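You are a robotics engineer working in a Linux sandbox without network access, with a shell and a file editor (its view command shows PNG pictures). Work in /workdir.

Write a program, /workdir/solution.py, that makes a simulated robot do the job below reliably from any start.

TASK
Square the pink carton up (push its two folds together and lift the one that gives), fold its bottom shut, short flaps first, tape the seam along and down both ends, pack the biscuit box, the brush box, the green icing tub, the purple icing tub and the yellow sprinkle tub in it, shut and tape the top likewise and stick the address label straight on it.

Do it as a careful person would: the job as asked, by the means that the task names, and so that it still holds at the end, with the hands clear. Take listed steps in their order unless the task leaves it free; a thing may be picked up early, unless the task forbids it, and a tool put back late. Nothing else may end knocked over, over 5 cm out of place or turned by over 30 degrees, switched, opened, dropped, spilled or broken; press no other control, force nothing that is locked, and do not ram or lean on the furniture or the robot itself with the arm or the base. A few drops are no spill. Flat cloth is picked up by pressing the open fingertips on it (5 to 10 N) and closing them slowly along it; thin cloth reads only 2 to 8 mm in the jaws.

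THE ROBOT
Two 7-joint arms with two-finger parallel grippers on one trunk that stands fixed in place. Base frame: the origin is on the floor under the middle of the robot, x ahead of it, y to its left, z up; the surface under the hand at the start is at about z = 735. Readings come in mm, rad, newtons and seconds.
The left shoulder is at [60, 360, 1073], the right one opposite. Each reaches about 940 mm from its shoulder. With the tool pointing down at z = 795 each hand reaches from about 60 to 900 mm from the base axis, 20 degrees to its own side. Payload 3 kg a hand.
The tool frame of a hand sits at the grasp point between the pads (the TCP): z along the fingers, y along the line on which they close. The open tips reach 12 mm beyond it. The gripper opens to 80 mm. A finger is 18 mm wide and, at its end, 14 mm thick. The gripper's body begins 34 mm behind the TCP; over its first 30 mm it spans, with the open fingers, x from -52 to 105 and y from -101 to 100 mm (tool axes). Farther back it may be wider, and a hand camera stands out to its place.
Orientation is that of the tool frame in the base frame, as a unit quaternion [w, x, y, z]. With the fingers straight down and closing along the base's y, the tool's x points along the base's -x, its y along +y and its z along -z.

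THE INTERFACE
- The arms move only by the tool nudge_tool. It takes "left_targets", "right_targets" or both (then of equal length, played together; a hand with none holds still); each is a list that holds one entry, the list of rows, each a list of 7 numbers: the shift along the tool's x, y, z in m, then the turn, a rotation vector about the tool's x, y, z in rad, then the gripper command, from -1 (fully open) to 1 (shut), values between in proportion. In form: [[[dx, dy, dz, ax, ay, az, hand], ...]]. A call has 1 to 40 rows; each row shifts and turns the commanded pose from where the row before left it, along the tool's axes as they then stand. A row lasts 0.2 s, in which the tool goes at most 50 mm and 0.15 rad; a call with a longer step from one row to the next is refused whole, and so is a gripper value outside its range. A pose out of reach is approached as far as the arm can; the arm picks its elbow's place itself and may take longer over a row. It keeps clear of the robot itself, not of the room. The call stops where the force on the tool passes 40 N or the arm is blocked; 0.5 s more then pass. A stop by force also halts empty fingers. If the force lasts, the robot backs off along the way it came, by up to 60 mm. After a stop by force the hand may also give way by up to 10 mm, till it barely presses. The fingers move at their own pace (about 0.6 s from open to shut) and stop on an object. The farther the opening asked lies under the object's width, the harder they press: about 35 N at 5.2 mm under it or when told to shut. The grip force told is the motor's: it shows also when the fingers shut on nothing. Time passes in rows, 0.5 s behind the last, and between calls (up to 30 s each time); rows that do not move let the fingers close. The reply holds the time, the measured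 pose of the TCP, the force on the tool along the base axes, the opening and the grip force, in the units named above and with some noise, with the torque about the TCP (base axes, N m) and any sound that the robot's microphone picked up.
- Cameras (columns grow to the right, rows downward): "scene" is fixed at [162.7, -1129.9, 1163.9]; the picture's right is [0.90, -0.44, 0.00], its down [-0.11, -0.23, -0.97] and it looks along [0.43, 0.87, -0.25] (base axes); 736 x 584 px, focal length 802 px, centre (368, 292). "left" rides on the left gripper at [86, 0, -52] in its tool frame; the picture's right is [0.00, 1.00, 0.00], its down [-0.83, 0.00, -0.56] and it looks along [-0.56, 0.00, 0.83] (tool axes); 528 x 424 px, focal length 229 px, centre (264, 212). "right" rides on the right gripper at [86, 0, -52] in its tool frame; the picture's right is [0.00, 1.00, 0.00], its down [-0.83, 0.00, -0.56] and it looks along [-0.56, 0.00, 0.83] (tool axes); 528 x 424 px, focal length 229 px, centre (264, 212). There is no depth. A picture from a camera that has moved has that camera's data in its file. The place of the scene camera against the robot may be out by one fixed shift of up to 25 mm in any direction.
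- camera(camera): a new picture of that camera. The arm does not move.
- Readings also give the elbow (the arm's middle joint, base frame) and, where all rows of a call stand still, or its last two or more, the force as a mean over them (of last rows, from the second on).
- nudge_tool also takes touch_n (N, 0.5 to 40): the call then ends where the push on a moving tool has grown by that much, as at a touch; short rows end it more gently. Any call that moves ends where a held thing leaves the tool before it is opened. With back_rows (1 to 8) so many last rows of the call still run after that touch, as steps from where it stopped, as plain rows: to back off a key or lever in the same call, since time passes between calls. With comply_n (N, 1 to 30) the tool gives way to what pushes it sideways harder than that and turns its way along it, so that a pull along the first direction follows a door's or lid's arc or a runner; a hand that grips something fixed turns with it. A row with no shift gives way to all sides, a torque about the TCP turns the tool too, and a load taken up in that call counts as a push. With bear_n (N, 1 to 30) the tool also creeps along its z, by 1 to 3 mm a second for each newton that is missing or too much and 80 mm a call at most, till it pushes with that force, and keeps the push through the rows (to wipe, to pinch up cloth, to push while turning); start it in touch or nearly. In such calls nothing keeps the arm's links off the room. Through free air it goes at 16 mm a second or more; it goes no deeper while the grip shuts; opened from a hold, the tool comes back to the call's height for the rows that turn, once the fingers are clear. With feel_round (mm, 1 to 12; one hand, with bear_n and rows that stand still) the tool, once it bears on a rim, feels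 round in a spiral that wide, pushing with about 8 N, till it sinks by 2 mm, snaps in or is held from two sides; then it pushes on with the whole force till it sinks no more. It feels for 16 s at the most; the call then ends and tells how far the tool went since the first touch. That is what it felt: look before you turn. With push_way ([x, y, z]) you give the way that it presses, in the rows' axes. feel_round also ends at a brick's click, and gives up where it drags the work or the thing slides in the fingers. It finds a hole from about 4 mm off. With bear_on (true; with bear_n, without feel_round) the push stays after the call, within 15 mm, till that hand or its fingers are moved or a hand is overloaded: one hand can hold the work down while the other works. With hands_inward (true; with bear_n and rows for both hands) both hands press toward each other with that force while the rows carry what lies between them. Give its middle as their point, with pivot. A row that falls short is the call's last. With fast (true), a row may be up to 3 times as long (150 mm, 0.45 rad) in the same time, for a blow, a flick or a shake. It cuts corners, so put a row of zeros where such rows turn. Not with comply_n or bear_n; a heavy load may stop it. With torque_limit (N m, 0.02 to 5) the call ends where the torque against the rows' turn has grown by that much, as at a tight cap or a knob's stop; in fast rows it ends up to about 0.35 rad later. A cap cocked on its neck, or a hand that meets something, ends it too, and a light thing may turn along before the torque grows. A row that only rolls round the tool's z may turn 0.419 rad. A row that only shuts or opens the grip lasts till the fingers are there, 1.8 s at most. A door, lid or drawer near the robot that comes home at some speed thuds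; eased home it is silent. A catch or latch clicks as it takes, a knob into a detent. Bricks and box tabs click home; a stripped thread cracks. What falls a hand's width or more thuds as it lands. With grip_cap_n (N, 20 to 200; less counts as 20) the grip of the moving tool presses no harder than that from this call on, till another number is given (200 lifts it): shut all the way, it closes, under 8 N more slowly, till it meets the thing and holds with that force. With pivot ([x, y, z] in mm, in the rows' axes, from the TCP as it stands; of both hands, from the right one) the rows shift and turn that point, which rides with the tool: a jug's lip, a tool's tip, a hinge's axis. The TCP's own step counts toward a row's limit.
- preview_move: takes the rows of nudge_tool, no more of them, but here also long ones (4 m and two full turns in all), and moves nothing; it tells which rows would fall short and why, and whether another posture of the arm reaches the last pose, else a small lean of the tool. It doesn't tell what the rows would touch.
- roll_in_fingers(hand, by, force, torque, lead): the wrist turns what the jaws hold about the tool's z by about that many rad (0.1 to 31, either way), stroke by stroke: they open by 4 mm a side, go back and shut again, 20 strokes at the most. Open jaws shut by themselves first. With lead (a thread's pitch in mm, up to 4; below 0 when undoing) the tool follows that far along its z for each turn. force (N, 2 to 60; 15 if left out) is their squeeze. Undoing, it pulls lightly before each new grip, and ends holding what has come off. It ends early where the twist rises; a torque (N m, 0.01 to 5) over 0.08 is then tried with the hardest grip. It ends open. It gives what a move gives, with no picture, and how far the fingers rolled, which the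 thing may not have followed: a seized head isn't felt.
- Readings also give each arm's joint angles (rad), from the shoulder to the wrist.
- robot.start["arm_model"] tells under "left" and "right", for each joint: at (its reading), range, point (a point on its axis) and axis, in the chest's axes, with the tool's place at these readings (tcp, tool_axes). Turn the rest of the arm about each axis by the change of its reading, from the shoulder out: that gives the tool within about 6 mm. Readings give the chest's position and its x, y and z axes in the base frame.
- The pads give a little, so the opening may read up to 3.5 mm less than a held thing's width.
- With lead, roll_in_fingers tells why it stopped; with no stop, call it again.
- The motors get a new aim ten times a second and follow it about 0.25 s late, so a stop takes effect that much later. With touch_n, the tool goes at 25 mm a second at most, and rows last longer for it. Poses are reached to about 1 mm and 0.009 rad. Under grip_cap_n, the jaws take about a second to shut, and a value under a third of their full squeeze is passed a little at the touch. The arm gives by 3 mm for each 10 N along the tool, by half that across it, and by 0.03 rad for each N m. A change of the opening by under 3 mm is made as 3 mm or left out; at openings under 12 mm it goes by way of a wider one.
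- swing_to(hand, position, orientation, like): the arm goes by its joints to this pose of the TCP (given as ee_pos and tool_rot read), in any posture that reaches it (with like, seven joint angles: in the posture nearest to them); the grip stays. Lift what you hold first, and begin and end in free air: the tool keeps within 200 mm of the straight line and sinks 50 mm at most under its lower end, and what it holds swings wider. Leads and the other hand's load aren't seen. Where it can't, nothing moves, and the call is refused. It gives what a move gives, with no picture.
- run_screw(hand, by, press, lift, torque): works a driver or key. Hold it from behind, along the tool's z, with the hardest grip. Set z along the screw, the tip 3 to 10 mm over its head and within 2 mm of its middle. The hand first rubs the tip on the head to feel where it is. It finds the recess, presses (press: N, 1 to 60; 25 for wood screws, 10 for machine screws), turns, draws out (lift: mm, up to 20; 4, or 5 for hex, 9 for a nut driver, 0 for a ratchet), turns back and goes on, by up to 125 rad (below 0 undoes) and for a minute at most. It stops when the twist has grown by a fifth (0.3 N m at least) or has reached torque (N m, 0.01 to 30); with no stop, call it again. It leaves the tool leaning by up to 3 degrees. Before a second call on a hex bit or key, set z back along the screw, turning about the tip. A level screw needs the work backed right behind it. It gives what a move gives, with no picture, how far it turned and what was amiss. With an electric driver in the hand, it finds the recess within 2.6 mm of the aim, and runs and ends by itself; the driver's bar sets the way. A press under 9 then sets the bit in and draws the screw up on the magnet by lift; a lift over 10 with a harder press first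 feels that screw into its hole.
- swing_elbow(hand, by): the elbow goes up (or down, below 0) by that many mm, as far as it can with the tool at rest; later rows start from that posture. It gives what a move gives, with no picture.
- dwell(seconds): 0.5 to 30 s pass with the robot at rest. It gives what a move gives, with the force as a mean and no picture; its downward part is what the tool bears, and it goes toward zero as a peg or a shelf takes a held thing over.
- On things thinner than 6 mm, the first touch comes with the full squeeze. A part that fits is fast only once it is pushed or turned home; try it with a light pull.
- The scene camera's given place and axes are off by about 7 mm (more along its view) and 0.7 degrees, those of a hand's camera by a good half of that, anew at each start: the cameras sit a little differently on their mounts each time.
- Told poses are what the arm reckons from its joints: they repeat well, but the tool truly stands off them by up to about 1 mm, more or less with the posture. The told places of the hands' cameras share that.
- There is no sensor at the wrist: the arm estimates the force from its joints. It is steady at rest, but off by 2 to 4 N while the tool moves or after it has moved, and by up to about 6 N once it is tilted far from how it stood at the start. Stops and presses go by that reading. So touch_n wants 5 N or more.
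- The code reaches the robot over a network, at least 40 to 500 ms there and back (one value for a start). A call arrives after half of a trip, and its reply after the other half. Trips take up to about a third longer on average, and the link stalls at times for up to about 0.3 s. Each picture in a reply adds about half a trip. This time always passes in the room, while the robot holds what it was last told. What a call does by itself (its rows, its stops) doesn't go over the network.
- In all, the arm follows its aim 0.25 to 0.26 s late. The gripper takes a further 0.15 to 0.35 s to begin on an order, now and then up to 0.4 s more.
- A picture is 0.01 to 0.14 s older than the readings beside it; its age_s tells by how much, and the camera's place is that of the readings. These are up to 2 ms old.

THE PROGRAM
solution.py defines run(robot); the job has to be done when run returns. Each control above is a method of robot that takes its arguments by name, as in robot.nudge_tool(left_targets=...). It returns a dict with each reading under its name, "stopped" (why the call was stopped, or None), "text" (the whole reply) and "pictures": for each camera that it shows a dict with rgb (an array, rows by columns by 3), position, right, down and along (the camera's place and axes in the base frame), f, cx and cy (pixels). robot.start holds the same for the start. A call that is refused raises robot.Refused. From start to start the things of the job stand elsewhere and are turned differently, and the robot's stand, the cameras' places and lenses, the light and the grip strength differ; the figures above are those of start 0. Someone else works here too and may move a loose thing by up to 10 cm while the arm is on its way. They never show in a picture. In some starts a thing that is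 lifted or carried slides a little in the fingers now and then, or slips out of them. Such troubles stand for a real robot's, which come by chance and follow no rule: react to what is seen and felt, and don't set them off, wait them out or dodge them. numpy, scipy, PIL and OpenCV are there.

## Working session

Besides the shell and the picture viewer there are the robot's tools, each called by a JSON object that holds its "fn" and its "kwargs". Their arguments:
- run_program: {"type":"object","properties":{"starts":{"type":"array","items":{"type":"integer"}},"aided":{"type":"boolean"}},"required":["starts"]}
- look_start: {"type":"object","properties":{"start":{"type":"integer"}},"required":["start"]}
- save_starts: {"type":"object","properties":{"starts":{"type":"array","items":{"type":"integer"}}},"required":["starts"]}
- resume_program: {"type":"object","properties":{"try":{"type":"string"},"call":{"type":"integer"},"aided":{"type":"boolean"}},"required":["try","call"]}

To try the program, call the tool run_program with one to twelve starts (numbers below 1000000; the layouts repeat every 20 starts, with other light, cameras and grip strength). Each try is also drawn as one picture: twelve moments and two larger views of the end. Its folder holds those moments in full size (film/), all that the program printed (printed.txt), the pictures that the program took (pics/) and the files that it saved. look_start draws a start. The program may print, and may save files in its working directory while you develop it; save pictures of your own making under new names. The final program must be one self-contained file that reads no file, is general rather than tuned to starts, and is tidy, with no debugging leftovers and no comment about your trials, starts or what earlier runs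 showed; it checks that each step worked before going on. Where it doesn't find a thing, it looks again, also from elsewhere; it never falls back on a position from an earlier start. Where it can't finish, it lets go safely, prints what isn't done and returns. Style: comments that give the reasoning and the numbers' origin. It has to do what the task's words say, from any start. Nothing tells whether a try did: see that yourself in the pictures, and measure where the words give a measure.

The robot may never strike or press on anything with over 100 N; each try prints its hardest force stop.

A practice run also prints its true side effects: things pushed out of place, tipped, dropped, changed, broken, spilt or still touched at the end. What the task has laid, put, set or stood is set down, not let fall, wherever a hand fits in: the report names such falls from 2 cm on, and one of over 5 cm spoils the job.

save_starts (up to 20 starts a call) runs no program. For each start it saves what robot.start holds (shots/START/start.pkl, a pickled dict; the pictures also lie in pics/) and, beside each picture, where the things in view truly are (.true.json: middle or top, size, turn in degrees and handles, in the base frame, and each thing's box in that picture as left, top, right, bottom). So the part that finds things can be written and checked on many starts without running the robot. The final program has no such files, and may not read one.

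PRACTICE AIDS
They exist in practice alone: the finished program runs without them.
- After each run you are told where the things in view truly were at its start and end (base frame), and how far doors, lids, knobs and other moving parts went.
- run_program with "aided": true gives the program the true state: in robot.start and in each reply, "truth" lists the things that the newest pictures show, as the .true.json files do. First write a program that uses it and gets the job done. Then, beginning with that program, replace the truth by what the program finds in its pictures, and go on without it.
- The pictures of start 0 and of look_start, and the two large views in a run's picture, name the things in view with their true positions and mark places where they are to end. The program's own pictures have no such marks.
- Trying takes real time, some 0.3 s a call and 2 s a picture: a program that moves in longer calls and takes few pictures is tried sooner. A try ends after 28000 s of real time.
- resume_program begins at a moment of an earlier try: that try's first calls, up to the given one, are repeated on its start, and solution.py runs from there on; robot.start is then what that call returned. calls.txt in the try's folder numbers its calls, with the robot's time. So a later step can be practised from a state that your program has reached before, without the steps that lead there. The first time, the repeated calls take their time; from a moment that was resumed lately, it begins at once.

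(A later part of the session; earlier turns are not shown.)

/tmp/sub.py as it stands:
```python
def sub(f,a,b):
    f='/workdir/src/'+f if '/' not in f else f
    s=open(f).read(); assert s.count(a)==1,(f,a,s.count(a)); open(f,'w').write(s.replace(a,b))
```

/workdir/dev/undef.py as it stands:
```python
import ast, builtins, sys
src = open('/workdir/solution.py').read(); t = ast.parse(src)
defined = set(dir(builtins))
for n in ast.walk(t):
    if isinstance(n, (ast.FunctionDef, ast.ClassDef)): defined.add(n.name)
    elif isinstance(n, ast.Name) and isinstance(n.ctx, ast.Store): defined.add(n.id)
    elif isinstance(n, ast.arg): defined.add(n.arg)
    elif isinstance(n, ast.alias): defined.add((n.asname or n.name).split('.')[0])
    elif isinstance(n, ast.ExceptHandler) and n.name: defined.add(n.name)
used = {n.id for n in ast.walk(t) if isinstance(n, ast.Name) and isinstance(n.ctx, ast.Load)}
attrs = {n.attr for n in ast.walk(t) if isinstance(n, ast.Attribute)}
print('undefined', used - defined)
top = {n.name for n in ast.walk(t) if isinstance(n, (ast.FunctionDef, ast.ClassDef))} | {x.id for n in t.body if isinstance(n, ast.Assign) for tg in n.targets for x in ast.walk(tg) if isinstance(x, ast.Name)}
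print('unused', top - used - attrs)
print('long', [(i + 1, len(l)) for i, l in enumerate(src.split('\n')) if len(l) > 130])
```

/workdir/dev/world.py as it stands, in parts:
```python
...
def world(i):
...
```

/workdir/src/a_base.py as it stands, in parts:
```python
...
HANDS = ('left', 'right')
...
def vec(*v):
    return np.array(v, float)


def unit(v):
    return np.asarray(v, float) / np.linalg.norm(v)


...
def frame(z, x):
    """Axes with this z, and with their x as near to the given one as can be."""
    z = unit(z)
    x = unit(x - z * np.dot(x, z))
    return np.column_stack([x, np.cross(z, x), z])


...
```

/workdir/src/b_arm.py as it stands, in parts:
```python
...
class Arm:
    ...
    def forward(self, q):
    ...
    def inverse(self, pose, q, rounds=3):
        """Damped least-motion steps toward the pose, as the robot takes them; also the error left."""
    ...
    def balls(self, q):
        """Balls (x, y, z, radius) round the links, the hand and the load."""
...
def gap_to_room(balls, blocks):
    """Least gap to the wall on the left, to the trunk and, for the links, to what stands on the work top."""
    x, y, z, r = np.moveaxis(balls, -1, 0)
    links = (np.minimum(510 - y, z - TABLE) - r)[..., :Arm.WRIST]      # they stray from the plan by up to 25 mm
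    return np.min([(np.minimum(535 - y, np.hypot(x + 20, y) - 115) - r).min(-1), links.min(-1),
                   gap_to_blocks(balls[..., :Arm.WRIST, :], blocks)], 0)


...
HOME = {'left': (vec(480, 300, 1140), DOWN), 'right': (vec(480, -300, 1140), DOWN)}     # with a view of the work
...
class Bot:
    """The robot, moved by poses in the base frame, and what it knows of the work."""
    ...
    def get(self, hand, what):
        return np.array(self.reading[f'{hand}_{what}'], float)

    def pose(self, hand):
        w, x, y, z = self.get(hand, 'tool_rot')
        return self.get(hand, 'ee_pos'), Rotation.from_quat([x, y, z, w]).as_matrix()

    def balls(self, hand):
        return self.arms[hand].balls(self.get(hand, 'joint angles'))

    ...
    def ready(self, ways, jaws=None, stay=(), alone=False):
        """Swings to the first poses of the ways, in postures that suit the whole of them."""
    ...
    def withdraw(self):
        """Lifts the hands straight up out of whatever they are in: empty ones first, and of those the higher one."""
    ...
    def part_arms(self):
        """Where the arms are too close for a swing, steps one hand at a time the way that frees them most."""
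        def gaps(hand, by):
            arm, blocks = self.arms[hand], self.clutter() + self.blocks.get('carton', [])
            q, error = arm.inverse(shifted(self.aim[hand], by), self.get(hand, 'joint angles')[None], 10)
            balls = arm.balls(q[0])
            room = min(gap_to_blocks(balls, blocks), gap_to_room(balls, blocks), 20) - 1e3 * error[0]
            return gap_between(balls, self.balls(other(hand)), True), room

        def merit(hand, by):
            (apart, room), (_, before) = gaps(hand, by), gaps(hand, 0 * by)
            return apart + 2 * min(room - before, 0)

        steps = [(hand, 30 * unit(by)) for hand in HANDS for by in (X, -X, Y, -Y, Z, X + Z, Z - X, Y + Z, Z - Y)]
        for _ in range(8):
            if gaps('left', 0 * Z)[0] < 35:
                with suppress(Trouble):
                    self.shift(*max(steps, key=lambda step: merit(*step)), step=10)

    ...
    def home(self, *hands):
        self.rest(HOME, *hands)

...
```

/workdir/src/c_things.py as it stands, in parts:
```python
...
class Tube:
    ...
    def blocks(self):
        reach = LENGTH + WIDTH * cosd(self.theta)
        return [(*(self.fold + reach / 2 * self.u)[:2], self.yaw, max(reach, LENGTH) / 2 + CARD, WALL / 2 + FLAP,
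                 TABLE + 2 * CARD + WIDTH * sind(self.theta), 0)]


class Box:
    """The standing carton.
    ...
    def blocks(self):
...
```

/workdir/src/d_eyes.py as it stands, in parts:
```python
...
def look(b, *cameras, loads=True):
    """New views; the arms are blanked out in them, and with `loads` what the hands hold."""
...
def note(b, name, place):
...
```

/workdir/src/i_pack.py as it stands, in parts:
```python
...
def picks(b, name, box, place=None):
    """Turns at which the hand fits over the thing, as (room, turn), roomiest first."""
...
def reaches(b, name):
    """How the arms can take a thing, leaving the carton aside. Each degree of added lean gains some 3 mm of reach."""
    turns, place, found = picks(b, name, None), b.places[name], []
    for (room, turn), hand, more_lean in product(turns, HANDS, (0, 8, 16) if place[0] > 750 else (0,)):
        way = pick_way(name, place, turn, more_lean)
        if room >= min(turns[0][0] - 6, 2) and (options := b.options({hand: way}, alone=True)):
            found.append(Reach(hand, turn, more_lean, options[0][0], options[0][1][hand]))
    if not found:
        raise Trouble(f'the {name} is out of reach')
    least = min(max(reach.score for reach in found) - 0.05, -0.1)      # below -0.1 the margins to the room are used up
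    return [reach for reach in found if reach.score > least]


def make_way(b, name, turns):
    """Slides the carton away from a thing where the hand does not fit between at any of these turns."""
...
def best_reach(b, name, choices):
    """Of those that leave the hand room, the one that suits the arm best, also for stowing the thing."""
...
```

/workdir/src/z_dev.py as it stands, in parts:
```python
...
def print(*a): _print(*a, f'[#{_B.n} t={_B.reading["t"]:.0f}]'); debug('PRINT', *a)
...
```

```bash
cd /workdir; cat > /tmp/l6.py <<'EOF'
exec(open('/workdir/dev/world.py').read())
np.set_printoptions(precision=2)
def shove(b,goal):
    print('shove',goal.rim)
    if np.linalg.norm(goal.rim-b.box.rim)>12:
        b.box=Box(*goal.rim[:2],90,True,0,(-72,-71,-70,-72)); b.blocks['carton']=b.box.blocks()
for dy,dx,bx,by in ((0,0,572,-52),(4,0,572,-52),(-4,3,572,-52),(8,-3,572,-45),(0,0,560,-30),(3,3,580,-60)):
  b=world(17)
  for n,p in {'biscuit box':(807,80,-101),'brush box':(802,-70,-102),'purple icing tub':(621+dx,229+dy,0),'yellow sprinkle tub':(536+dx,241+dy,0),'label':(748,239,18)}.items(): note(b,n,vec(*p))
  b.blocks.pop('green icing tub'); b.packed.append('green icing tub'); b.box=Box(bx,by,88,True,0,(-72,-71,-70,-72)); b.blocks['carton']=b.box.blocks()
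  for h in HANDS:
    q=b.arms[h].inverse(HOME[h],b.arms[h].zero[None],30)[0][0]; b.reading[h+'_joint angles']=q; b.aim[h]=HOME[h]
  for name in ('purple icing tub','yellow sprinkle tub'):
    ch=reaches(b,name)
    if dy==0 and bx==572: print([(r.hand[0],r.turn,round(float(r.score),2)) for r in ch]); print([(round(float(r)),t) for r,t in picks(b,name,b.box)])
    make_way(b,name,{r.turn for r in ch}); r=best_reach(b,name,ch); print(name,r[:4],[round(x) for x,t in picks(b,name,b.box) if t==r.turn])
    b.packed.append(name); del b.blocks[name]
EOF
python3 /tmp/l6.py
```

```text
[('l', 345, 0.21), ('r', 345, 0.14), ('l', 45, 0.79), ('r', 45, 0.28), ('l', 30, 0.57), ('r', 30, 0.28), ('l', 15, 0.56), ('r', 15, 0.26), ('l', 0, 0.5), ('r', 0, 0.21)]
[(13, 330), (4, 345), (0, 315), (0, 0), (0, 60), (-2, 300), (-3, 195), (-3, 180), (-4, 210), (-4, 75), (-6, 45), (-6, 225), (-7, 165), (-9, 15), (-11, 30), (-11, 150), (-11, 285), (-11, 270), (-11, 255), (-11, 240), (-11, 135), (-11, 120), (-11, 105), (-11, 90)]
shove [572. -77. 839.]
purple icing tub ('left', 15, 0, np.float64(0.5635373114881987)) [15]
[('l', 345, 0.45), ('r', 345, 0.35), ('l', 330, 0.05), ('r', 330, 0.3), ('l', 315, 0.14), ('r', 315, 0.25), ('l', 300, 0.37), ('r', 300, 0.05), ('l', 285, 0.33), ('l', 270, 0.54), ('l', 255, 0.51), ('l', 240, 0.52), ('l', 225, 0.55), ('l', 210, 0.59), ('l', 195, 0.63), ('l', 180, 0.52), ('l', 165, 0.55), ('r', 165, 0.0), ('l', 150, 0.56), ('r', 150, 0.24), ('l', 135, 0.59), ('r', 135, 0.3), ('l', 120, 0.47), ('r', 120, 0.33), ('l', 105, 0.46), ('r', 105, 0.21), ('l', 90, 0.58), ('r', 90, 0.18), ('l', 75, 0.62), ('r', 75, 0.32), ('l', 60, 0.59), ('r', 60, 0.41), ('l', 45, 0.55), ('r', 45, 0.37), ('l', 30, 0.51), ('r', 30, 0.39), ('l', 15, 0.48), ('r', 15, 0.38), ('l', 0, 0.46), ('r',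 0, 0.38)]
[(15, 345), (15, 330), (15, 315), (15, 300), (15, 285), (15, 270), (15, 255), (15, 240), (15, 225), (15, 210), (15, 195), (15, 180), (15, 165), (15, 150), (15, 135), (15, 120), (15, 105), (15, 90), (15, 75), (15, 60), (15, 45), (15, 30), (15, 15), (15, 0)]
yellow sprinkle tub ('left', 180, 0, np.float64(0.5213039402000504)) [15]
purple icing tub ('left', 345, 0, np.float64(0.18296712442040652)) [8]
yellow sprinkle tub ('left', 195, 0, np.float64(0.6233501127755022)) [15]
shove [572. -77. 839.]
purple icing tub ('left', 0, 0, np.float64(0.5078117112918562)) [15]
yellow sprinkle tub ('left', 180, 0, np.float64(0.5169189167342091)) [15]
purple icing tub ('left', 330, 0, np.float64(-0.00763146239043067)) [14]
yellow sprinkle tub ('left', 195, 0, np.float64(0.47848198011033843)) [14]
shove [560. -80. 839.]
purple icing tub ('left', 30, 0, np.float64(0.5744158348705741)) [15]
yellow sprinkle tub ('left', 180, 0, np.float64(0.5213039402000504)) [15]
purple icing tub ('left', 345, 0, np.float64(0.2020389070345492)) [15]
yellow sprinkle tub ('left', 180, 0, np.float64(0.5087853431042003)) [15]
```

```bash
cd /workdir; sed -i 's/least = min(max(reach.score for reach in found) - 0.05, -0.1)      # below -0.1 the margins to the room are used up/least = min(max(reach.score for reach in found) - 0.05, 0.03)      # under 0, the margins are being used up/' src/i_pack.py; grep -n "least = min(max(reach" src/i_pack.py; cat runs/091_start417/printed.txt | head -30; cat src/k_main.py; cat runs/091_start413/printed.txt | head; (timeout 560 python3 /tmp/cmp.py 0 1 2 3 4 5 6 7 8 9 > /tmp/c1.txt 2>&1 &) ; timeout 560 python3 /tmp/cmp.py 17 10 11 12 13 14 15 16 18 19 > /tmp/c2.txt 2>&1; sleep 5; cat /tmp/c1.txt /tmp/c2.txt | grep -v "times\|missing"
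```

```text
150:    least = min(max(reach.score for reach in found) - 0.05, 0.03)      # under 0, the margins are being used up
While finding the things: not found: biscuit box.
While packing the purple icing tub: stopped (left hand): the arm was blocked; the commanded pose is now the measured one.
While packing the purple icing tub: stopped (left hand): the arm was blocked (forearm on something outside); the commanded pose is now the measured one.
While packing the purple icing tub: stopped in row 2 (left hand): the arm was blocked; the commanded pose is now the measured one.
While packing the purple icing tub: stopped (left hand): the arm was blocked; the commanded pose is now the measured one.
While packing the purple icing tub: stopped (left hand): the arm was blocked (forearm on something outside); the commanded pose is now the measured one.
While packing the purple icing tub: stopped in row 4 (left hand): the arm was blocked (forearm on something outside); the commanded pose is now the measured one.
While packing the purple icing tub: stopped (left hand): the arm was blocked; the commanded pose is now the measured one.
While packing the purple icing tub: stopped (left hand): the arm was blocked; the commanded pose is now the measured one.
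Not done: packing the purple icing tub, packing the yellow sprinkle tub, packing the biscuit box, packing the brush box, folding the top shut, taping the top, sticking the label on.
While clearing the hands: stopped (left hand): the arm was blocked (forearm on something outside); the commanded pose is now the measured one.


# ---------------------------------------------------------------- the job

STEPS = (('finding the things', survey), ('squaring the carton up', square_up), ('standing it bottom up', upend),
         ('folding the bottom shut', shut), ('taping the bottom', seal), ('turning the carton over', turn_over),
         ('opening its top out', open_out), *((f'packing the {name}', partial(pack, name=name)) for name in GOODS),
         ('folding the top shut', shut_top), ('taping the top', seal), ('sticking the label on', stick_label))
TRIES = 8                        # each step looks at how things stand and does only what is still missing


def give_up(b):
    """Sets down what is still held and rests the hands."""
    for hand, hold in list(b.held.items()):
        if hold.name == 'tape gun':
            put_gun_back(b)
        else:
            set_back(b, hand)
    b.home()


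def carry_out(b, words, step):
    for tried in range(TRIES):
        try:
            if tried and step is not survey and not b.held:
                survey(b)
            step(b)
            return True
        except Trouble as trouble:
            print(f'While {words}: {trouble}.')
            b.withdraw()
    return False


def run(robot):
    b = Bot(robot)
    for k, (words, step) in enumerate(STEPS):
        if not carry_out(b, words, step):
            print('Not done: ' + ', '.join(words for words, _ in STEPS[k:]) + '.')
            try:
                give_up(b)
            except Trouble as trouble:
                print(f'While clearing the hands: {trouble}.')
            return
    print('The carton is packed, taped and labelled.')
While packing the brush box: the hand meets something above the brush box.
While taping the top: the arms do not get into postures that suit.
While taping the top: the arms do not get into postures that suit.
The carton is packed, taped and labelled.
1 ('brush ', (410, -5), 'l', 180, 0, -26, np.float64(0.73), 0) -> same
6 ('brush ', (345, 35), 'r', 180, 0, -12, np.float64(0.75), 0) -> same
9 ('brush ', (415, -145), 'r', 0, 0, -19, np.float64(0.64), 0) -> same
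17 ('purple', (570, -55), 'l', 285, 0, 13, np.float64(0.0), 0) -> ('purple', (570, -80), 'l', 345, 0, 15, np.float64(0.64), 1)
17 ('yellow', (570, -55), 'l', 150, 0, 15, np.float64(0.52), 1) -> ('yellow', (570, -80), 'l', 150, 0, 15, np.float64(0.52), 2)
17 ('biscui', (570, -55), 'l', 0, 0, 15, np.float64(0.09), 0) -> ('biscui', (570, -80), 'l', 0, 0, 15, np.float64(0.09), 0)
17 ('brush ', (570, 45), 'r', 180, 8, -13, np.float64(0.1), 1) -> ('brush ', (570, -180), 'r', 180, 8, -11, np.float64(0.1), 1)
11 ('brush ', (570, 55), 'r', 0, 0, -14, np.float64(0.09), 1) -> same
14 ('brush ', (410, 15), 'l', 180, 0, -5, np.float64(0.43), 0) -> same
15 ('biscui', (425, -55), 'l', 180, 0, -5, np.float64(0.19), 0) -> same
19 ('brush ', (440, -40), 'l', 0, 0, -26, np.float64(0.68), 0) -> same
```

```bash
cd /workdir; cat src/h_tape.py
```

```text
# ---------------------------------------------------------------- taping
# The gun's axes: origin in the middle of the handle, x toward the roller, y toward the blade's side.

GUN_GRIP, GUN_ROLLER, HANDLE_WIDTH = vec(55, 0, 0), vec(235.7, -30.1, 0), 22
GUN_TO_TOOL = rot(Y, -17) @ DOWN       # held near the roll, to spare the grip; the lean keeps the hand's body off it
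GUN_BALLS = np.array([[*((vec(x, y, 0) - GUN_GRIP) @ GUN_TO_TOOL), r]
                      for x, y, r in ((-45, 0, 22), (-5, 0, 22), (133, 27, 58), (215, -15, 40))])
NEAR, TOP, FAR = 4, 10, 76             # how far the handle leads on the right end wall, the top and the left end wall


def gun_way(place):
    axes = rot(Z, place[2])
    pose = vec(*place[:2], TABLE + 29) + axes @ GUN_GRIP, axes @ GUN_TO_TOOL
    return [shifted(pose, Z * rise) for rise in (250, 120, 55, 0)]


def take_gun(b):
    b.ready({'right': gun_way(b.places['tape gun'])}, 50)
    way = close_in(b, 'right', 'tape gun', lambda place: gun_way(place)[1:])
    b.move('right', way[1], shifted(way[2], 30 * Z), step=15)
    if b.move('right', way[2], step=5, still=2, touch_n=10):
        raise Trouble('the fingers meet something beside the handle')
    b.take('right', 'tape gun', HANDLE_WIDTH, GUN_BALLS)
    if b.gun_place is None:
        b.gun_place = b.places['tape gun']
    b.shift('right', 20 * Z, step=4)
    b.shift('right', 230 * Z, step=25)


def gun_slide(b):
    """How far the gun has slid between the pads, as `slid` takes it."""
    b.check_hold('right')
    _, place, grip = b.held['right']
    views, (p, R) = look(b, 'scene', 'left', loads=False), b.pose('right')

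    def shape(slide, eye):
        q, Q = slid(grip, slide)
        return {colour: [(solid - q) @ Q @ R.T + p for solid in solids] for colour, solids in gun_shape(place, eye).items()}

    # Mostly it turns a little; but while it hangs down it may also drop a good way before the pads catch it again.
    back = -GUN_TO_TOOL[0, ::2]
    for guesses in ([vec(0, 0, turn) for turn in (0, 8, -8)], [vec(*(by * back), 0) for by in (25, 50, 75, 100)]):
        if (slide := best_fit(views, shape, guesses, vec(5, 3, 5), 0.2)[0]) is not None:
            return slide
    return np.zeros(3)


def put_gun_back(b):
    place = b.gun_place
    b.park('left')
    b.ready({'right': gun_way(place)})
    slide = gun_slide(b)
    way = [slid(pose, slide) for pose in gun_way(place)]
    b.move('right', way[1], shifted(way[3], 30 * Z), step=20)
    b.move('right', shifted(way[3], 2 * Z), step=3, still=2, touch_n=12)
    b.let_go('right', 50)
    note(b, 'tape gun', place)
    b.gun_place = None
    b.move('right', way[1], step=10)
    b.move('right', way[0])


def tidy_gun(b):
    """Fetches a gun that has been dropped back to its place, unless it has landed about there."""
    if 'tape gun' not in b.blocks:
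        print('The tape gun has been dropped and is not seen, so it is not put back.')
    elif b.gun_place is not None:
        here, there = (gun_way(place)[-1] for place in (b.places['tape gun'], b.gun_place))
        if steps_between(here, there, 25, 0.2) > 1:
            take_gun(b)
            put_gun_back(b)


def rolling(box, along, up, lean, pry=0):
    """The hand's pose with the roller's middle at this place from the top's middle; the handle leads by `lean`.

    With `pry` the hand is turned on by that much about its grip. The gun then twists in the jaws, which makes a
    soft spring: a straight push of the stiff arm would shove the light carton away.
    """
    x, y = -box.s * sind(lean) - Z * cosd(lean), Z * sind(lean) - box.s * cosd(lean)
    axes = np.column_stack([x, y, np.cross(x, y)])
    return box.top + box.s * along + Z * up + axes @ (GUN_GRIP - GUN_ROLLER), axes @ rot(Z, -pry) @ GUN_TO_TOOL


def taping_balls(box):
    """The hand and the gun where they come lowest, at the left end wall."""
    way = [rolling(box, *place) for place in ((115, -50, FAR), (117, -48, 55), (160, -48, 45))]
    return np.vstack([hand_balls(way, HANDLE_WIDTH), *(np.c_[p + GUN_BALLS[:, :3] @ R.T, GUN_BALLS[:, 3]] for p, R in way)])


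class Strip:
    """One strip of tape: up the right end wall, along the seam and down the left end wall.

    The roller's radius is 13 mm, so it touches the top at up = 13 and the end walls at along = 121.
    Tape is heard to rip off the roll once it sticks, and to snap when the blade cuts it.
    """

    COURSE = ((-170, 130, 0), (-150, -50, NEAR), (-118, -50, NEAR, 6), (-118, -10, NEAR, 16), (-118, 20, NEAR),
              (-95, 20, TOP), (10, 13, TOP), (100, 13, TOP), (98, 15, FAR), (125, 0, FAR), (115, -50, FAR),
              (117, -48, 36), (160, -48, 45), (160, 45, 35))           # in the rough, for choosing postures
    CLEAR = (-190, 130, 0)                                             # from here the arm can swing freely

    def __init__(self, b):
        self.b, self.slide, self.place = b, np.zeros(3), vec(*self.COURSE[0], 0)

    def course(self, start=0, stop=None):
        return [slid(rolling(self.b.box, *place), self.slide) for place in self.COURSE[start:stop]]

    def go(self, *places, **how):
        """Moves through the places (along, up, lean, pry), turning about the roller on the way."""
        self.b.check_hold('right')
        way = []
        for place in places:
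            place, last = np.r_[place, 0][:4], self.place
            n = int(np.abs(place - last)[2:].max() / 4) + 1
            way += [slid(rolling(self.b.box, *(last + (place - last) * k / n)), self.slide) for k in range(1, n + 1)]
            self.place = place
        self.b.move('right', *way, **how)

    def press(self, along, up, most):
        """Presses the roller on in steps of 1.5 mm till the tape takes, or till the push has grown by 14 N."""
        self.b.heard.clear()
        before = self.b.get('right', 'contact_force')
        for _ in range(int(most / 1.5)):
            self.go(self.place + 1.5 * vec(along, up, 0, 0), step=1.5, still=2)
            if self.b.heard['rip'] or np.linalg.norm(self.b.get('right', 'contact_force') - before) > 14:
                break

    def hold_flaps(self):
        """The left fingers straddle the seam and press both flaps down, with some 10 N, then lean out of the gun's way.

        Steep flaps stand as far apart as the fingers. So the hand comes down rolled and off the middle, to get
        the near finger behind its flap first, and then swerves to do the same for the far one.
        """
        def way_for(box):
            off = max(51 - FLAP * sind(min(box.flaps['far'], box.flaps['near']) - 2), 0)
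            return [tip_pose(box.top + 82 * box.s + across * box.f + up * Z, rot(box.s, roll) @ leaning(box.s, lean), 1)
                    for across, up, roll, lean in ((0, 173, 0, 10), (-off, 100, -18, 10), (-off, 66, -18, 10),
                                                   (off, 55, -18, 10), (off / 2, 38, 0, 10), (0, 23, 0, 10),
                                                   (0, -5, 0, 10), (0, -7, 0, 30), (0, -7, 0, 58))]

        b = self.b
        b.ready({'left': way_for(b.box) + way_for(b.box)[-1:] * 6, 'right': self.course(0, 1) * 9 + self.course(1, 7)},
                80, stay=('right',))
        box = see_carton(b, 'scene', 'left')
        way = way_for(box)
        b.move('left', way[1])
        b.move('left', *way[2:7], step=5, turn=0.08, still=2)
        b.move('left', *way[7:], turn=0.08)
        # A flap that is missed still stands, and shows from the side against the hand; or it has pushed the carton off.
        box.flaps.update(far=90, near=90)
        views, above = look(b, 'scene', 'left'), box.top + grid(np.arange(10, 81, 10), (-45, 45), 35) @ rot(Z, box.yaw).T
        # The card's saturation is 0.3; the white hand takes on up to half of that from it.
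        standing = sample(views[0].mask('pink') * views[0].hsv[..., 1], views[0].project(above)[0]).mean(1).max() > 0.22
        if standing or find_carton(b, views) and np.linalg.norm(b.box.rim - box.rim) > 15:
            b.box.flaps.update(far=40, near=40)
            b.move('left', *way[7:5:-1], way[1], step=10, turn=0.08)
            raise Trouble('a flap has slipped past the fingers')
        b.box = box                                        # the look from above was the finer one
        b.jaws('left', 56)

    def up_right_wall(self):
        self.go((-170, 130, 0), (-150, -50, NEAR), step=20)
        self.slide = gun_slide(self.b)
        self.go((-150, -50, NEAR), (-126, -50, NEAR), step=5, still=3)
        for pry in (1, 2, 3, 4, 6):
            self.go((-121, -50, NEAR, pry), step=3, turn=0.03, still=2)
        for up, pry in ((-40, 7), (-30, 8), (-20, 8.5), (-10, 9)):
            self.go((-121, up, NEAR, pry), step=3, still=2)
        self.go((-123, -10, NEAR), (-126, -8, NEAR), (-124, 20, NEAR), step=4, turn=0.08, still=3)

    def along_seam(self):
        b = self.b
        find_carton(b, look(b, 'scene', 'left'))           # the roller may have pushed it along
        self.go((-96, 20, TOP), step=4, turn=0.08, still=3)
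        self.press(0, -1, 21)
        level = self.place[1] - 1
        for along in (-70, -40, 10):
            self.go((along, level, TOP), step=5, still=3)
        b.shift('left', 30 * Z + 20 * b.box.s, step=5)     # by now the tape holds the flaps down
        b.shift('left', 100 * Z + 150 * b.box.s + 100 * X, step=30)
        b.park('left')
        for along in (50, 100):
            self.go((along, level, TOP), step=5, still=3)
        self.go((100, 22, TOP), (98, 24, FAR), step=14, still=3)

    def bear(self):
        """The left hand bears on the far flap, so that the roller has something to press against. Returns its way off."""
        b, box = self.b, self.b.box
        lean = np.interp(box.rim[0], (500, 570), (20, 7))              # far out, the arm cannot lean the hand so much
        bearing = tip_pose(box.top + 62 * box.f - 10 * box.s - 10 * Z, leaning(rot(Z, 20) @ box.f, lean), 1)
        way = [shifted(bearing, 110 * Z + 40 * box.f), shifted(bearing, 25 * Z), bearing]
        try:
            b.ready({'left': way + [bearing] * 4 + way[:1],
                     'right': self.course(8, 9) * 3 + self.course(9, 13) + self.course(12, 13)}, 80, stay=('right',))
        except Trouble:                                    # a strip half laid is better ended without that help
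            return []
        b.move('left', way[1], step=15)
        b.move('left', bearing, step=3, still=2)
        return way[:1]

    def down_left_wall(self):
        b = self.b
        find_carton(b, look(b, 'scene', 'left'))
        way_off = self.bear()
        find_carton(b, look(b, 'scene', 'left'))
        self.go((120, 22, FAR), (130, 6, FAR), (130, -7, FAR), step=3, still=3)
        self.press(-1, 0, 24)
        wall = self.place[0]
        for up in (-18, -28, -38, -48):
            self.go((self.place[0] - 0.5, up, FAR), step=3, still=3)
        self.cut(wall - 3)
        self.go((135, -48, 45), (160, -48, 45), step=8, still=3)
        b.move('left', *way_off, step=15)
        b.park('left')
        self.go((160, 45, 35), (100, 80, 25), self.CLEAR, step=20)

    def cut(self, along):
        """Rocks the gun back about its roller till the blade meets the tape."""
        self.b.heard.clear()
        for lean in (70, 60, 50, 45, 42, 39, 36, 33, 30, 27, 24):
            self.go((along, -48, lean), step=8, still=3)
            if self.b.heard['snap']:
                break

    def lay(self):
        b = self.b
        b.park('left')
        b.ready({'right': self.course()}, alone=True)
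        try:
            self.hold_flaps()
            self.up_right_wall()
            self.along_seam()
            self.down_left_wall()
        except Trouble:
            b.withdraw()
            if b.held:
                b.park('left')
                b.move('right', rolling(b.box, *self.CLEAR), step=20)
            raise


def taped(b):
    """Whether tape is seen all along the seam and down both end walls. Glare may hide it from one of the cameras."""
    b.home()
    views = look(b)
    if not find_carton(b, views):
        raise Trouble('the carton is not seen')
    box, (scene, left, right) = b.box, views
    seam, down = box.top + np.arange(-100, 101, 5)[:, None] * box.s, box.top - np.arange(12, 40, 3)[:, None] * Z
    return all(max(view.share('orange', points)[1] for view in facing) > 0.7 for points, facing in
               ((seam, views), (down - END * box.s, (scene, right)), (down + END * box.s, (left,))))


def seal(b):
    if b.held:
        put_gun_back(b)
        survey(b)
    if b.box.flaps['far'] > 85:
        if taped(b):
            return tidy_gun(b)
        b.box.flaps.update(far=60, near=60)                # without tape they may have come up again
        see_carton(b)
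    shut(b)
    take_gun(b)
    Strip(b).lay()
    put_gun_back(b)
    if not taped(b):
        raise Trouble('the tape does not run along the seam and down both ends')
```

```bash
cd /workdir; cat > /tmp/p3.py <<'EOF'
exec(open('/tmp/sub.py').read())
sub('b_arm.py', '''        """Where the arms are too close for a swing, steps one hand at a time the way that frees them most."""
''', '''        """Where an arm is too close to the other or to the wall for a swing, takes the short steps that free it most."""
''')
sub('b_arm.py', '''            return apart + 2 * min(room - before, 0)
''', '''            return min(apart, 65) + 2 * (min(room, max(before, 0)) - before)
''')
sub('b_arm.py', '''            if gaps('left', 0 * Z)[0] < 35:
''', '''            apart, room = gaps('left', 0 * Z)
            if apart < 35 or room < -15:
''')
EOF
python3 /tmp/p3.py; grep -n "blocked" runs/091_start417/calls.txt | head -5; sed -n 1,3p runs/091_start417/calls.txt; cat dev/e36.py | head -30; cat dev/b.sh
```

```text
1 1.5 s swing_to
2 2.9 s swing_to
3 3.1 s camera

def lay_down(b, name, rng):
    blocks = b.clutter(name) + b.blocks['carton']
    def wf(place, yaw, lean, h):
        R = leaning(rot(Z, yaw) @ X, lean)
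        return [(vec(*place[:2], TABLE + h + rise) - 5 * R[:, 2], R) for rise in (200, 120, 55, 0)]
    def merit(hand, way):
        balls = hand_balls(way[2:], 66)
        return min(b.score({hand: way}, alone=True), 0.25) + min(gap_to_blocks(balls, blocks), 12) / 30 - reach_past(way[3], balls) / 500 - max(-b.arms[hand].side * way[0][0][1], 0) / 1500
    hand, yaw = max(product(HANDS, range(-90, 91, 45)), key=lambda c: merit(c[0], wf(b.places[name], c[1], -48, 20)))
    b.park(other(hand)); b.ready({hand: wf(b.places[name], yaw, -48, 20)}, 66)
    way = close_in(b, hand, name, lambda p: wf(p, yaw, -48, 20))
    grasp(b, hand, name, way, np.array([[0, 0, 5, 30]]))
    p0 = b.places[name]
    cands = [(p0 + vec(rng.uniform(-60, 20), rng.uniform(-60, 60), 0), rng.uniform(-180, 180)) for _ in range(5)]
    p, yaw = max(cands, key=lambda c: merit(hand, wf(*c, 28, 27)))
    way = wf(p, yaw, 28, 27); b.ready({hand: way}); b.move(hand, way[2], step=20); b.move(hand, way[3], step=5, touch_n=7)
    b.let_go(hand, 70); b.move(hand, way[0], step=20); b.withdraw()
    print('laid', name, p[:2], 'lid yaw', round(yaw))

def trial(b, name):
    if not getattr(b, 'laid', None) == name:
        b.laid = name; lay_down(b, name, np.random.default_rng(int(b.places[name][0] * 10))); survey(b)
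        print('survey', b.places[name], b.fallen, b.truth.get(name, {}).get('tilt'))
    c = b.blocks['carton'][0]
    b.box = Box(c[0], c[1], 90, True)
    try:
        hand, *how = best_pick(b, name)
    finally: b.box = None
    b.park(other(hand)); b.ready({hand: pick_way(name, b.places[name], *how)}, 66)
#!/bin/bash
# b.sh final | b.sh [experiment]
cd /workdir
if [ "$1" = final ]; then cat src/[a-y]_*.py > solution.py; else cat src/[a-z]_*.py ${1:+dev/$1.py} > solution.py; fi
python3 -m py_compile solution.py
```

```bash
cd /workdir; wc -l runs/091_start417/calls.txt; ls runs/091_start417/pics | tail -30 | tr '\n' ' '; sed -n 315,380p runs/091_start417/calls.txt | tr '\n' ';'; tail -8 dev/e36.py; cat src/z_dev.py | head -60
```

```text
342 runs/091_start417/calls.txt
325_left.json 325_left.png 326_right.json 326_right.png 333_right.json 333_right.png 341_scene.json 341_scene.png 342_left.json 342_left.png 343_right.json 343_right.png 346_left.json 346_left.png 347_right.json 347_right.png 351_left.json 351_left.png 358_scene.json 358_scene.png 359_left.json 359_left.png 360_right.json 360_right.png 363_left.json 363_left.png 364_right.json 364_right.png 368_left.json 368_left.png 315 618.5 s camera;316 621.6 s swing_to;317 625.9 s swing_to;318 626.8 s nudge_tool;319 627.1 s camera;320 629.1 s nudge_tool;321 630.9 s swing_to;322 632.7 s swing_to;323 634.9 s swing_to;324 637.4 s swing_to;325 642.1 s swing_to;326 642.3 s camera;327 642.7 s camera;328 643.0 s camera;329 647.3 s swing_to;330 649.8 s swing_to;331 650.0 s camera;332 650.3 s camera;333 653.5 s swing_to;334 657.8 s swing_to;335 658.7 s nudge_tool;336 658.9 s camera;337 660.4 s nudge_tool;338 662.1 s swing_to;339 663.2 s swing_to;340 664.5 s swing_to;341 666.5 s swing_to;342 668.9 s swing_to;    t = b.truth.get(name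, {})
    print('close', b.places[name], name in b.fallen, 'true', t.get('centre'), t.get('tilt'))
    b.move(hand, *way[1::-1])
    if name in b.fallen:
        stand_up(b, name); raise Trouble('stood up')

STEPS = (STEPS[0], *((n, partial(trial, name=n)) for n in list(GOODS)[:3]))
TRIES = 4


# ---- development only
import json, time, traceback
np.set_printoptions(precision=1, suppress=True, linewidth=200)
_LOG = open('log.txt', 'w'); _LOOKS = open('looks.jsonl', 'w')
def debug(*a):
    _LOG.write(' '.join(str(x) for x in a) + '\n'); _LOG.flush()
_print = print
def print(*a): _print(*a, f'[#{_B.n} t={_B.reading["t"]:.0f}]'); debug('PRINT', *a)
def _wrap(owner, name):
    def deco(new):
        old = owner[name] if isinstance(owner, dict) else getattr(owner, name)
        f = lambda *a, **k: new(old, *a, **k)
        owner.__setitem__(name, f) if isinstance(owner, dict) else setattr(owner, name, f)
    return deco
G = globals()
@_wrap(Bot, '__init__')
def _(old, self, robot):
    global _B
    old(self, robot); self.truth = {}; self.n = 0; self.step = ''; _B = self
@_wrap(Bot, 'call')
def _(old, b, control, **kw):
    try: rep = old(b, control, **kw)
    except Trouble as e:
        debug('   >>', str(e)[:200]); raise
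    b.n += 1
    for t in rep.get('truth') or []: b.truth[t['name']] = t
    if control != 'camera':
        hs = [h for h in HANDS if h + '_targets' in kw or kw.get('hand') == h]
        where = '<'.join(f.name for f in traceback.extract_stack()[::-1] if f.name not in ('_', '<lambda>', 'call', 'go', 'move', 'shift', 'run', 'carry_out', '<genexpr>', 'swing', 'leg'))
        debug(f"#{b.n} {b.reading['t']:.0f}s", '<'.join(where.split('<')[:2]), *(f"{h[0].upper()}{b.get(h,'ee_pos').round().astype(int)} F{b.get(h,'contact_force').round().astype(int)} w{b.get(h,'grip_width')}" for h in hs))
    for l in rep['text'].split('\n'):
        if not any(l.startswith(k) for k in ('t:', 'left_', 'right_', 'chest', 'left joints', 'right joints', 'taken', 'hardest press', 'stops so far')): debug('   >>', l[:300])
    return rep
@_wrap(Bot, 'route')
def _(old, b, hand, *a):
    gap, route = old(b, hand, *a)
    if gap < 12: debug('   route', hand, len(route), round(gap))
    return gap, route
@_wrap(Bot, 'ready')
def _(old, b, ways, jaws=None, **k):
    s = b.score(ways, **k)
    if s < 0.12: debug('   ready score', round(s, 2))
    return old(b, ways, jaws, **k)
@_wrap(G, 'look')
def _(old, b, *cams, **k):
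    b.truth = {}; V = old(b, *cams, **k)
    _LOOKS.write(json.dumps({'n': b.n, 'kind': traceback.extract_stack()[-3].name, 'step': b.step, 'cams': cams or CAMERAS, 'truth': b.truth, 'mounts': b.mounts,
                             'reading': {k: v for k, v in b.reading.items() if k.startswith(('left_', 'right_')) or k == 't'}}, default=lambda a: np.asarray(a).tolist()) + '\n'); _LOOKS.flush()
    return V
_FITS = []
@_wrap(G, 'fit')
def _(old, *a, **k):
    r = old(*a, **k); _FITS.append(f'{r[1]:.2f}/{r[2]}'); return r
def _fits():
    s = ' '.join(_FITS); _FITS.clear(); return s
def true_carton(T, standing):
    th = ([T[n]['now'] for n in T if n.endswith(('left wall', 'right wall'))] + [180 - T[n]['now'] for n in T if n.endswith('back wall')] + [np.nan])[0]
    if 'pink carton' not in T: return None
```

```bash
cd /workdir; cat > dev/e37.py <<'EOF'

def run(robot):
    b = Bot(robot)
    print('room', gap_to_room(b.balls('left'), []), b.get('left', 'joint angles'), b.pose('left')[0])
    b.withdraw()
    print('room', gap_to_room(b.balls('left'), []), b.get('left', 'joint angles'), b.pose('left')[0])
    for _ in range(2):
        try:
            b.home(); print('home'); break
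        except Trouble as t:
            print(t); b.withdraw()
EOF
dev/b.sh e37; python3 dev/undef.py
```

```text
undefined set()
unused {'__init__', '_'}
long [(2265, 188), (2266, 224), (2268, 177), (2283, 161), (2284, 193), (2293, 152), (2302, 137), (2308, 197), (2313, 239), (2317, 156), (2318, 173), (2323, 195), (2328, 158)]
```

{"fn": "resume_program", "kwargs": {"try": "091_start417", "call": 337}}

```text
start 417: the program ran to its end; ended at 665 s after 3 calls; force stops 0; side effects: none; picture: runs/092_start417/film.png
truly, at the start (base frame, mm): biscuit box middle [807.0, 80.0, 752.0], turned -101.0 degrees; pink carton inside top [600.0, 49.0, 813.0], turned -99.0 degrees; brush box middle [802.0, -70.0, 745.0], turned -102.0 degrees; green icing tub middle [792.0, -231.0, 753.0], turned -81.0 degrees; purple icing tub middle [619.0, 227.0, 753.0], turned 41.0 degrees; yellow sprinkle tub middle [536.0, 241.0, 753.0], turned 32.0 degrees; address label middle [748.0, 239.0, 810.0], turned -72.0 degrees; pink carton left bottom flap middle [564.0, 85.0, 743.0], turned to 0.0 degrees (shut 90.0, open 0.0); pink carton right bottom flap middle [533.0, -123.0, 739.0], turned to -0.0 degrees (shut 90.0, open 0.0); pink carton front bottom flap middle [556.0, 55.0, 737.0], turned to 0.0 degrees (shut 90.0, open 0.0); pink carton back bottom flap middle [533.0, -93.0, 746.0], turned to 0.0 degrees (shut 90.0, open 0.0); pink carton right wall middle [616.0, -136.0, 739.0], turned to 2.0 degrees (shut 90.0, open 0.0); pink carton back wall middle [621.0, -106.0, 746.0], turned to 178.0 degrees (shut 90.0, open 0.0); pink carton left wall middle [648.0, 72.0, 743.0], turned to 2.0 degrees (shut 90.0, open 0.0); label feeder middle [773.0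, 247.0, 772.0], turned -72.0 degrees; pink carton right top flap middle [700.0, -149.0, 739.0], turned to -0.0 degrees (shut 90.0, open 0.0)
truly, at the end (base frame, mm): pink carton middle [649.0, -54.0, 787.0], turned -92.0 degrees; biscuit box middle [807.0, 80.0, 752.0], turned -101.0 degrees; pink carton inside top [572.0, -52.0, 743.0], turned -92.0 degrees; brush box middle [802.0, -70.0, 745.0], turned -102.0 degrees; green icing tub middle [610.0, -75.0, 759.0], turned -22.0 degrees; purple icing tub middle [619.0, 227.0, 753.0], turned 41.0 degrees; yellow sprinkle tub middle [536.0, 241.0, 753.0], turned 32.0 degrees; address label middle [748.0, 239.0, 810.0], turned -72.0 degrees; pink carton left top flap middle [574.0, 88.0, 846.0], turned to -72.2 degrees (shut 90.0, open 0.0); label feeder middle [773.0, 247.0, 772.0], turned -72.0 degrees; pink carton left wall middle [575.0, 52.0, 787.0], turned to 87.9 degrees (shut 90.0, open 0.0); pink carton front top flap middle [685.0, -55.0, 851.0], turned to -70.0 degrees (shut 90.0, open 0.0); pink carton left bottom flap middle [575.0, 14.0, 741.0], turned to 89.9 degrees (shut 90.0, open 0.0); pink carton right top flap middle [570.0, -198.0, 847.0], turned to -71.1 degrees (shut 90.0, open 0.0); pink carton back top flap middle [459.0, -55.0, 850.0], turned to -71.9 degrees (shut 90.0, open 0.0); pink carton back wall middle [495.0, -56.0, 787.0], turned to 92.1 degrees (shut 90.0, open 0.0)
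truly, parts that move: pink carton left bottom flap turns from 90 (shut) to 0 (open) degrees: 0 at the start, 0 to 152.4 on the way, 89.9 at the end; pink carton right bottom flap turns from 90 (shut) to 0 (open) degrees: -0 at the start, -0 to 152.6 on the way, 89.9 at the end; pink carton front bottom flap turns from 90 (shut) to 0 (open) degrees: 0 at the start, -100.3 to 90.4 on the way, 90.2 at the end; pink carton back bottom flap turns from 90 (shut) to 0 (open) degrees: 0 at the start, -99.2 to 90.4 on the way, 90.1 at the end; pink carton right wall turns from 90 (shut) to 0 (open) degrees: 2 at the start, 2 to 135 on the way, 87.9 at the end; pink carton back wall turns from 90 (shut) to 0 (open) degrees: 178 at the start, 45 to 178 on the way, 92.1 at the end; pink carton left wall turns from 90 (shut) to 0 (open) degrees: 2 at the start, 2 to 135 on the way, 87.9 at the end; pink carton right top flap turns from 90 (shut) to 0 (open) degrees: -0 at the start, -123.5 to -0 on the way, -71.1 at the end
room 5.87773206734721 [ 2.1 -0.3 -1.9  2.3 -0.5  0.4 -3.1] [619.9 227.5 964.6] [#0 t=660]
room 5.87773206734721 [ 2.1 -0.3 -1.9  2.3 -0.5  0.4 -3.1] [619.9 227.5 964.6] [#0 t=660]
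stopped (left hand): the arm was blocked; the commanded pose is now the measured one [#2 t=663]
stopped (left hand): the arm was blocked; the commanded pose is now the measured one [#3 t=664]
```

```bash
cd /workdir; cat runs/092_start417/log.txt | head -30; ls runs/092_start417 runs/092_start417/film | head -40
```

```text
PRINT room 5.87773206734721 [ 2.1 -0.3 -1.9  2.3 -0.5  0.4 -3.1] [619.9 227.5 964.6]
PRINT room 5.87773206734721 [ 2.1 -0.3 -1.9  2.3 -0.5  0.4 -3.1] [619.9 227.5 964.6]
#1 662s travel<ready R[ 480 -300 1140] F[0 1 0] w55.8
   >> the left forearm leant on something, up to 16 N
#2 663s travel<ready L[620 226 968] F[-3  0 -1] w65.8
   >> the left forearm leant on something, up to 18 N
   >> stopped (left hand): the arm was blocked; the commanded pose is now the measured one
PRINT stopped (left hand): the arm was blocked; the commanded pose is now the measured one
#3 664s travel<ready L[621 226 972] F[-2  1  1] w65.8
   >> the left forearm leant on something, up to 11 N
   >> stopped (left hand): the arm was blocked; the commanded pose is now the measured one
PRINT stopped (left hand): the arm was blocked; the commanded pose is now the measured one
runs/092_start417:
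calls.txt
film
film.png
log.txt
looks.jsonl
printed.txt
solution.py

runs/092_start417/film:
00_0s.png
01_30s.png
02_71s.png
03_94s.png
04_122s.png
05_156s.png
06_219s.png
07_273s.png
08_341s.png
09_422s.png
10_584s.png
11_665s.png
```

View /workdir/runs/092_start417/film.png

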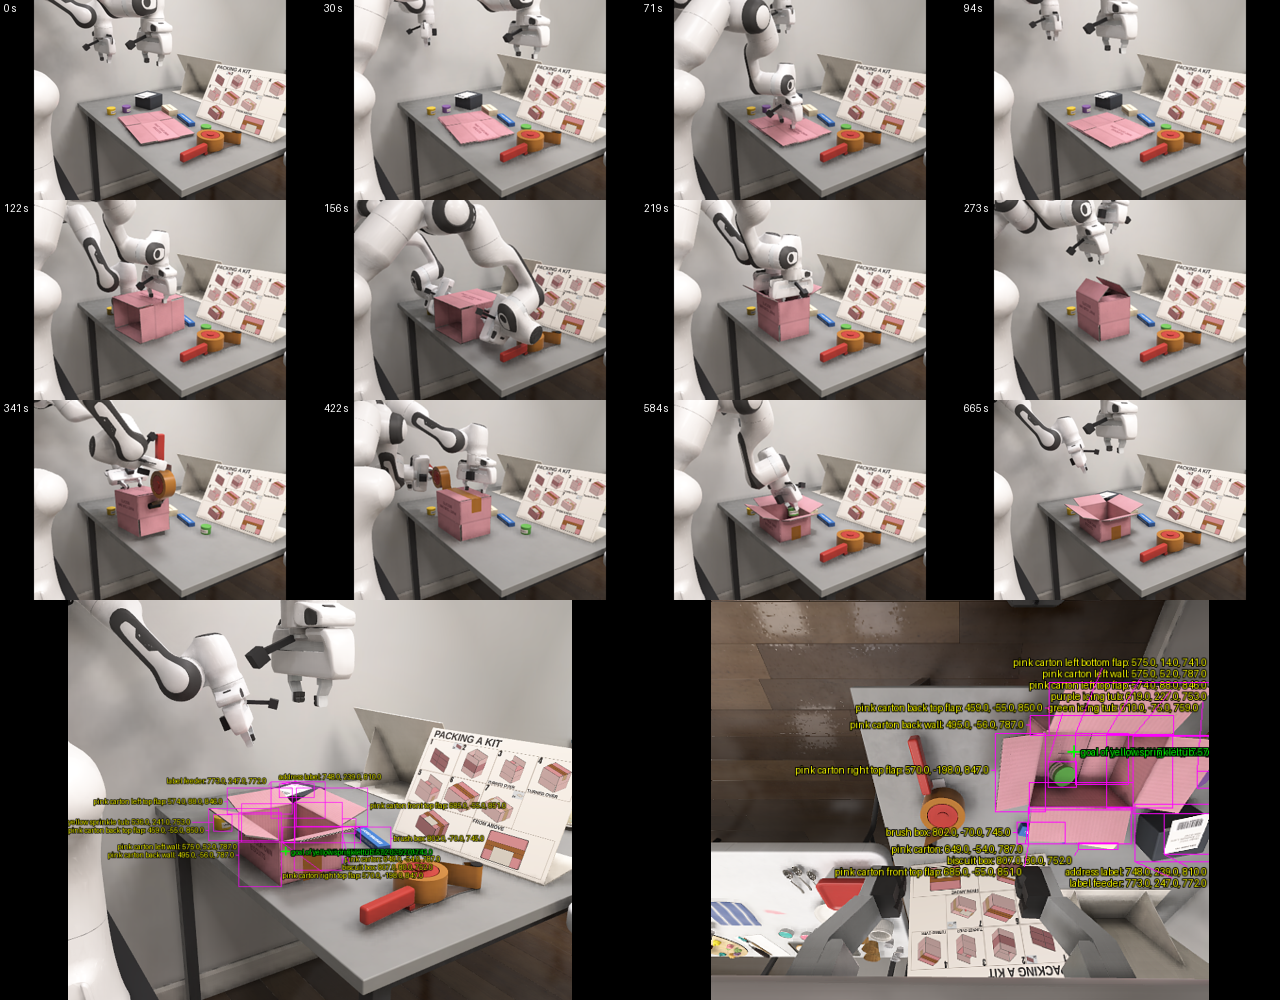

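```bash
cd /workdir; cat > dev/e37.py <<'EOF'

def run(robot):
    b = Bot(robot)
    np.set_printoptions(precision=3)
    print(b.get('left', 'joint angles'), b.get('left', 'elbow'), robot.start['chest position'])
    print(b.balls('left')[:9].round())
    p, R, points, axes = b.arms['left'].forward(b.get('left', 'joint angles')[None])
    print(points[0].round(), axes[0].round(2))
    # look at the left elbow with the right hand's camera
    for pos, d in (((520, -150, 1250), (-0.35, 0.85, -0.1)),):
        R = frame(unit(d), Z)
        b.ready({'right': [(vec(*pos), R)]}, alone=True)
        look(b, 'right', 'scene')
EOF
dev/b.sh e37; grep -n "def frame" -A6 src/a_base.py
```

```text
59:def frame(z, x):
60-    """Axes with this z, and with their x as near to the given one as can be."""
61-    z = unit(z)
62-    x = unit(x - z * np.dot(x, z))
63-    return np.column_stack([x, np.cross(z, x), z])
64-
65-
```

{"fn": "resume_program", "kwargs": {"try": "091_start417", "call": 337}}

```text
start 417: the program ran to its end; ended at 664 s after 3 calls; force stops 0; side effects: none; picture: runs/093_start417/film.png
truly, at the start (base frame, mm): biscuit box middle [807.0, 80.0, 752.0], turned -101.0 degrees; pink carton inside top [600.0, 49.0, 813.0], turned -99.0 degrees; brush box middle [802.0, -70.0, 745.0], turned -102.0 degrees; green icing tub middle [792.0, -231.0, 753.0], turned -81.0 degrees; purple icing tub middle [619.0, 227.0, 753.0], turned 41.0 degrees; yellow sprinkle tub middle [536.0, 241.0, 753.0], turned 32.0 degrees; address label middle [748.0, 239.0, 810.0], turned -72.0 degrees; pink carton left bottom flap middle [564.0, 85.0, 743.0], turned to 0.0 degrees (shut 90.0, open 0.0); pink carton right bottom flap middle [533.0,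 -123.0, 739.0], turned to -0.0 degrees (shut 90.0, open 0.0); pink carton front bottom flap middle [556.0, 55.0, 737.0], turned to 0.0 degrees (shut 90.0, open 0.0); pink carton back bottom flap middle [533.0, -93.0, 746.0], turned to 0.0 degrees (shut 90.0, open 0.0); pink carton right wall middle [616.0, -136.0, 739.0], turned to 2.0 degrees (shut 90.0, open 0.0); pink carton back wall middle [621.0, -106.0, 746.0], turned to 178.0 degrees (shut 90.0, open 0.0); pink carton left wall middle [648.0, 72.0, 743.0], turned to 2.0 degrees (shut 90.0, open 0.0); label feeder middle [773.0, 247.0, 772.0], turned -72.0 degrees; pink carton right top flap middle [700.0, -149.0, 739.0], turned to -0.0 degrees (shut 90.0, open 0.0)
truly, at the end (base frame, mm): pink carton middle [649.0, -54.0, 787.0], turned -92.0 degrees; biscuit box middle [807.0, 80.0, 752.0], turned -101.0 degrees; pink carton inside top [572.0, -52.0, 743.0], turned -92.0 degrees; brush box middle [802.0, -70.0, 745.0], turned -102.0 degrees; green icing tub middle [610.0, -75.0, 759.0], turned -22.0 degrees; purple icing tub middle [619.0, 227.0, 753.0], turned 41.0 degrees; yellow sprinkle tub middle [536.0, 241.0, 753.0], turned 32.0 degrees; address label middle [748.0, 239.0, 810.0], turned -72.0 degrees; pink carton left top flap middle [574.0, 88.0, 846.0], turned to -72.2 degrees (shut 90.0, open 0.0); label feeder middle [773.0, 247.0, 772.0], turned -72.0 degrees; pink carton left wall middle [575.0, 52.0, 787.0], turned to 87.9 degrees (shut 90.0, open 0.0); pink carton front top flap middle [685.0, -55.0, 851.0], turned to -70.0 degrees (shut 90.0, open 0.0); pink carton left bottom flap middle [575.0, 14.0, 741.0], turned to 89.9 degrees (shut 90.0, open 0.0); pink carton back top flap middle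 [459.0, -55.0, 850.0], turned to -71.9 degrees (shut 90.0, open 0.0); pink carton back wall middle [495.0, -56.0, 787.0], turned to 92.1 degrees (shut 90.0, open 0.0); pink carton front bottom flap middle [611.0, -53.0, 737.0], turned to 90.2 degrees (shut 90.0, open 0.0)
truly, parts that move: pink carton left bottom flap turns from 90 (shut) to 0 (open) degrees: 0 at the start, 0 to 89.9 on the way, 89.9 at the end; pink carton right bottom flap turns from 90 (shut) to 0 (open) degrees: -0 at the start, -0 to -0 on the way, -0 at the end; pink carton front bottom flap turns from 90 (shut) to 0 (open) degrees: 0 at the start, 0 to 90.2 on the way, 90.2 at the end; pink carton back bottom flap turns from 90 (shut) to 0 (open) degrees: 0 at the start, 0 to 0 on the way, 0 at the end; pink carton right wall turns from 90 (shut) to 0 (open) degrees: 2 at the start, 2 to 2 on the way, 2 at the end; pink carton back wall turns from 90 (shut) to 0 (open) degrees: 178 at the start, 92.1 to 178 on the way, 92.1 at the end; pink carton left wall turns from 90 (shut) to 0 (open) degrees: 2 at the start, 2 to 87.9 on the way, 87.9 at the end; pink carton right top flap turns from 90 (shut) to 0 (open) degrees: -0 at the start, -0 to -0 on the way, -0 at the end
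[ 2.133 -0.349 -1.943  2.321 -0.504  0.401 -3.122] [ 198.1  433.8 1360.1] [-0.2, -0.3, 1072.9] [#0 t=660]
[[  98.  421. 1271.   65.]
 [ 197.  434. 1360.   70.]
 [ 308.  413. 1353.   60.]
 [ 364.  379. 1283.   58.]
 [ 383.  275. 1206.   36.]
 [ 446.  238. 1127.   50.]
 [ 488.  306. 1128.   55.]
 [ 548.  268. 1189.   46.]
 [ 558.  262. 1158.   52.]] [#0 t=660]
[[  60.  360. 1073.]
 [  60.  360. 1073.]
 [ 117.  451. 1370.]
 [ 197.  434. 1360.]
 [ 488.  306. 1128.]
 [ 488.  306. 1128.]
 [ 590.  244. 1058.]] [[ 0.    0.   -1.  ]
 [ 0.85 -0.53  0.  ]
 [-0.18 -0.29 -0.94]
 [ 0.16  0.93 -0.32]
 [-0.59  0.35  0.73]
 [ 0.52  0.85  0.01]
 [-0.3   0.17  0.94]] [#0 t=660]
```

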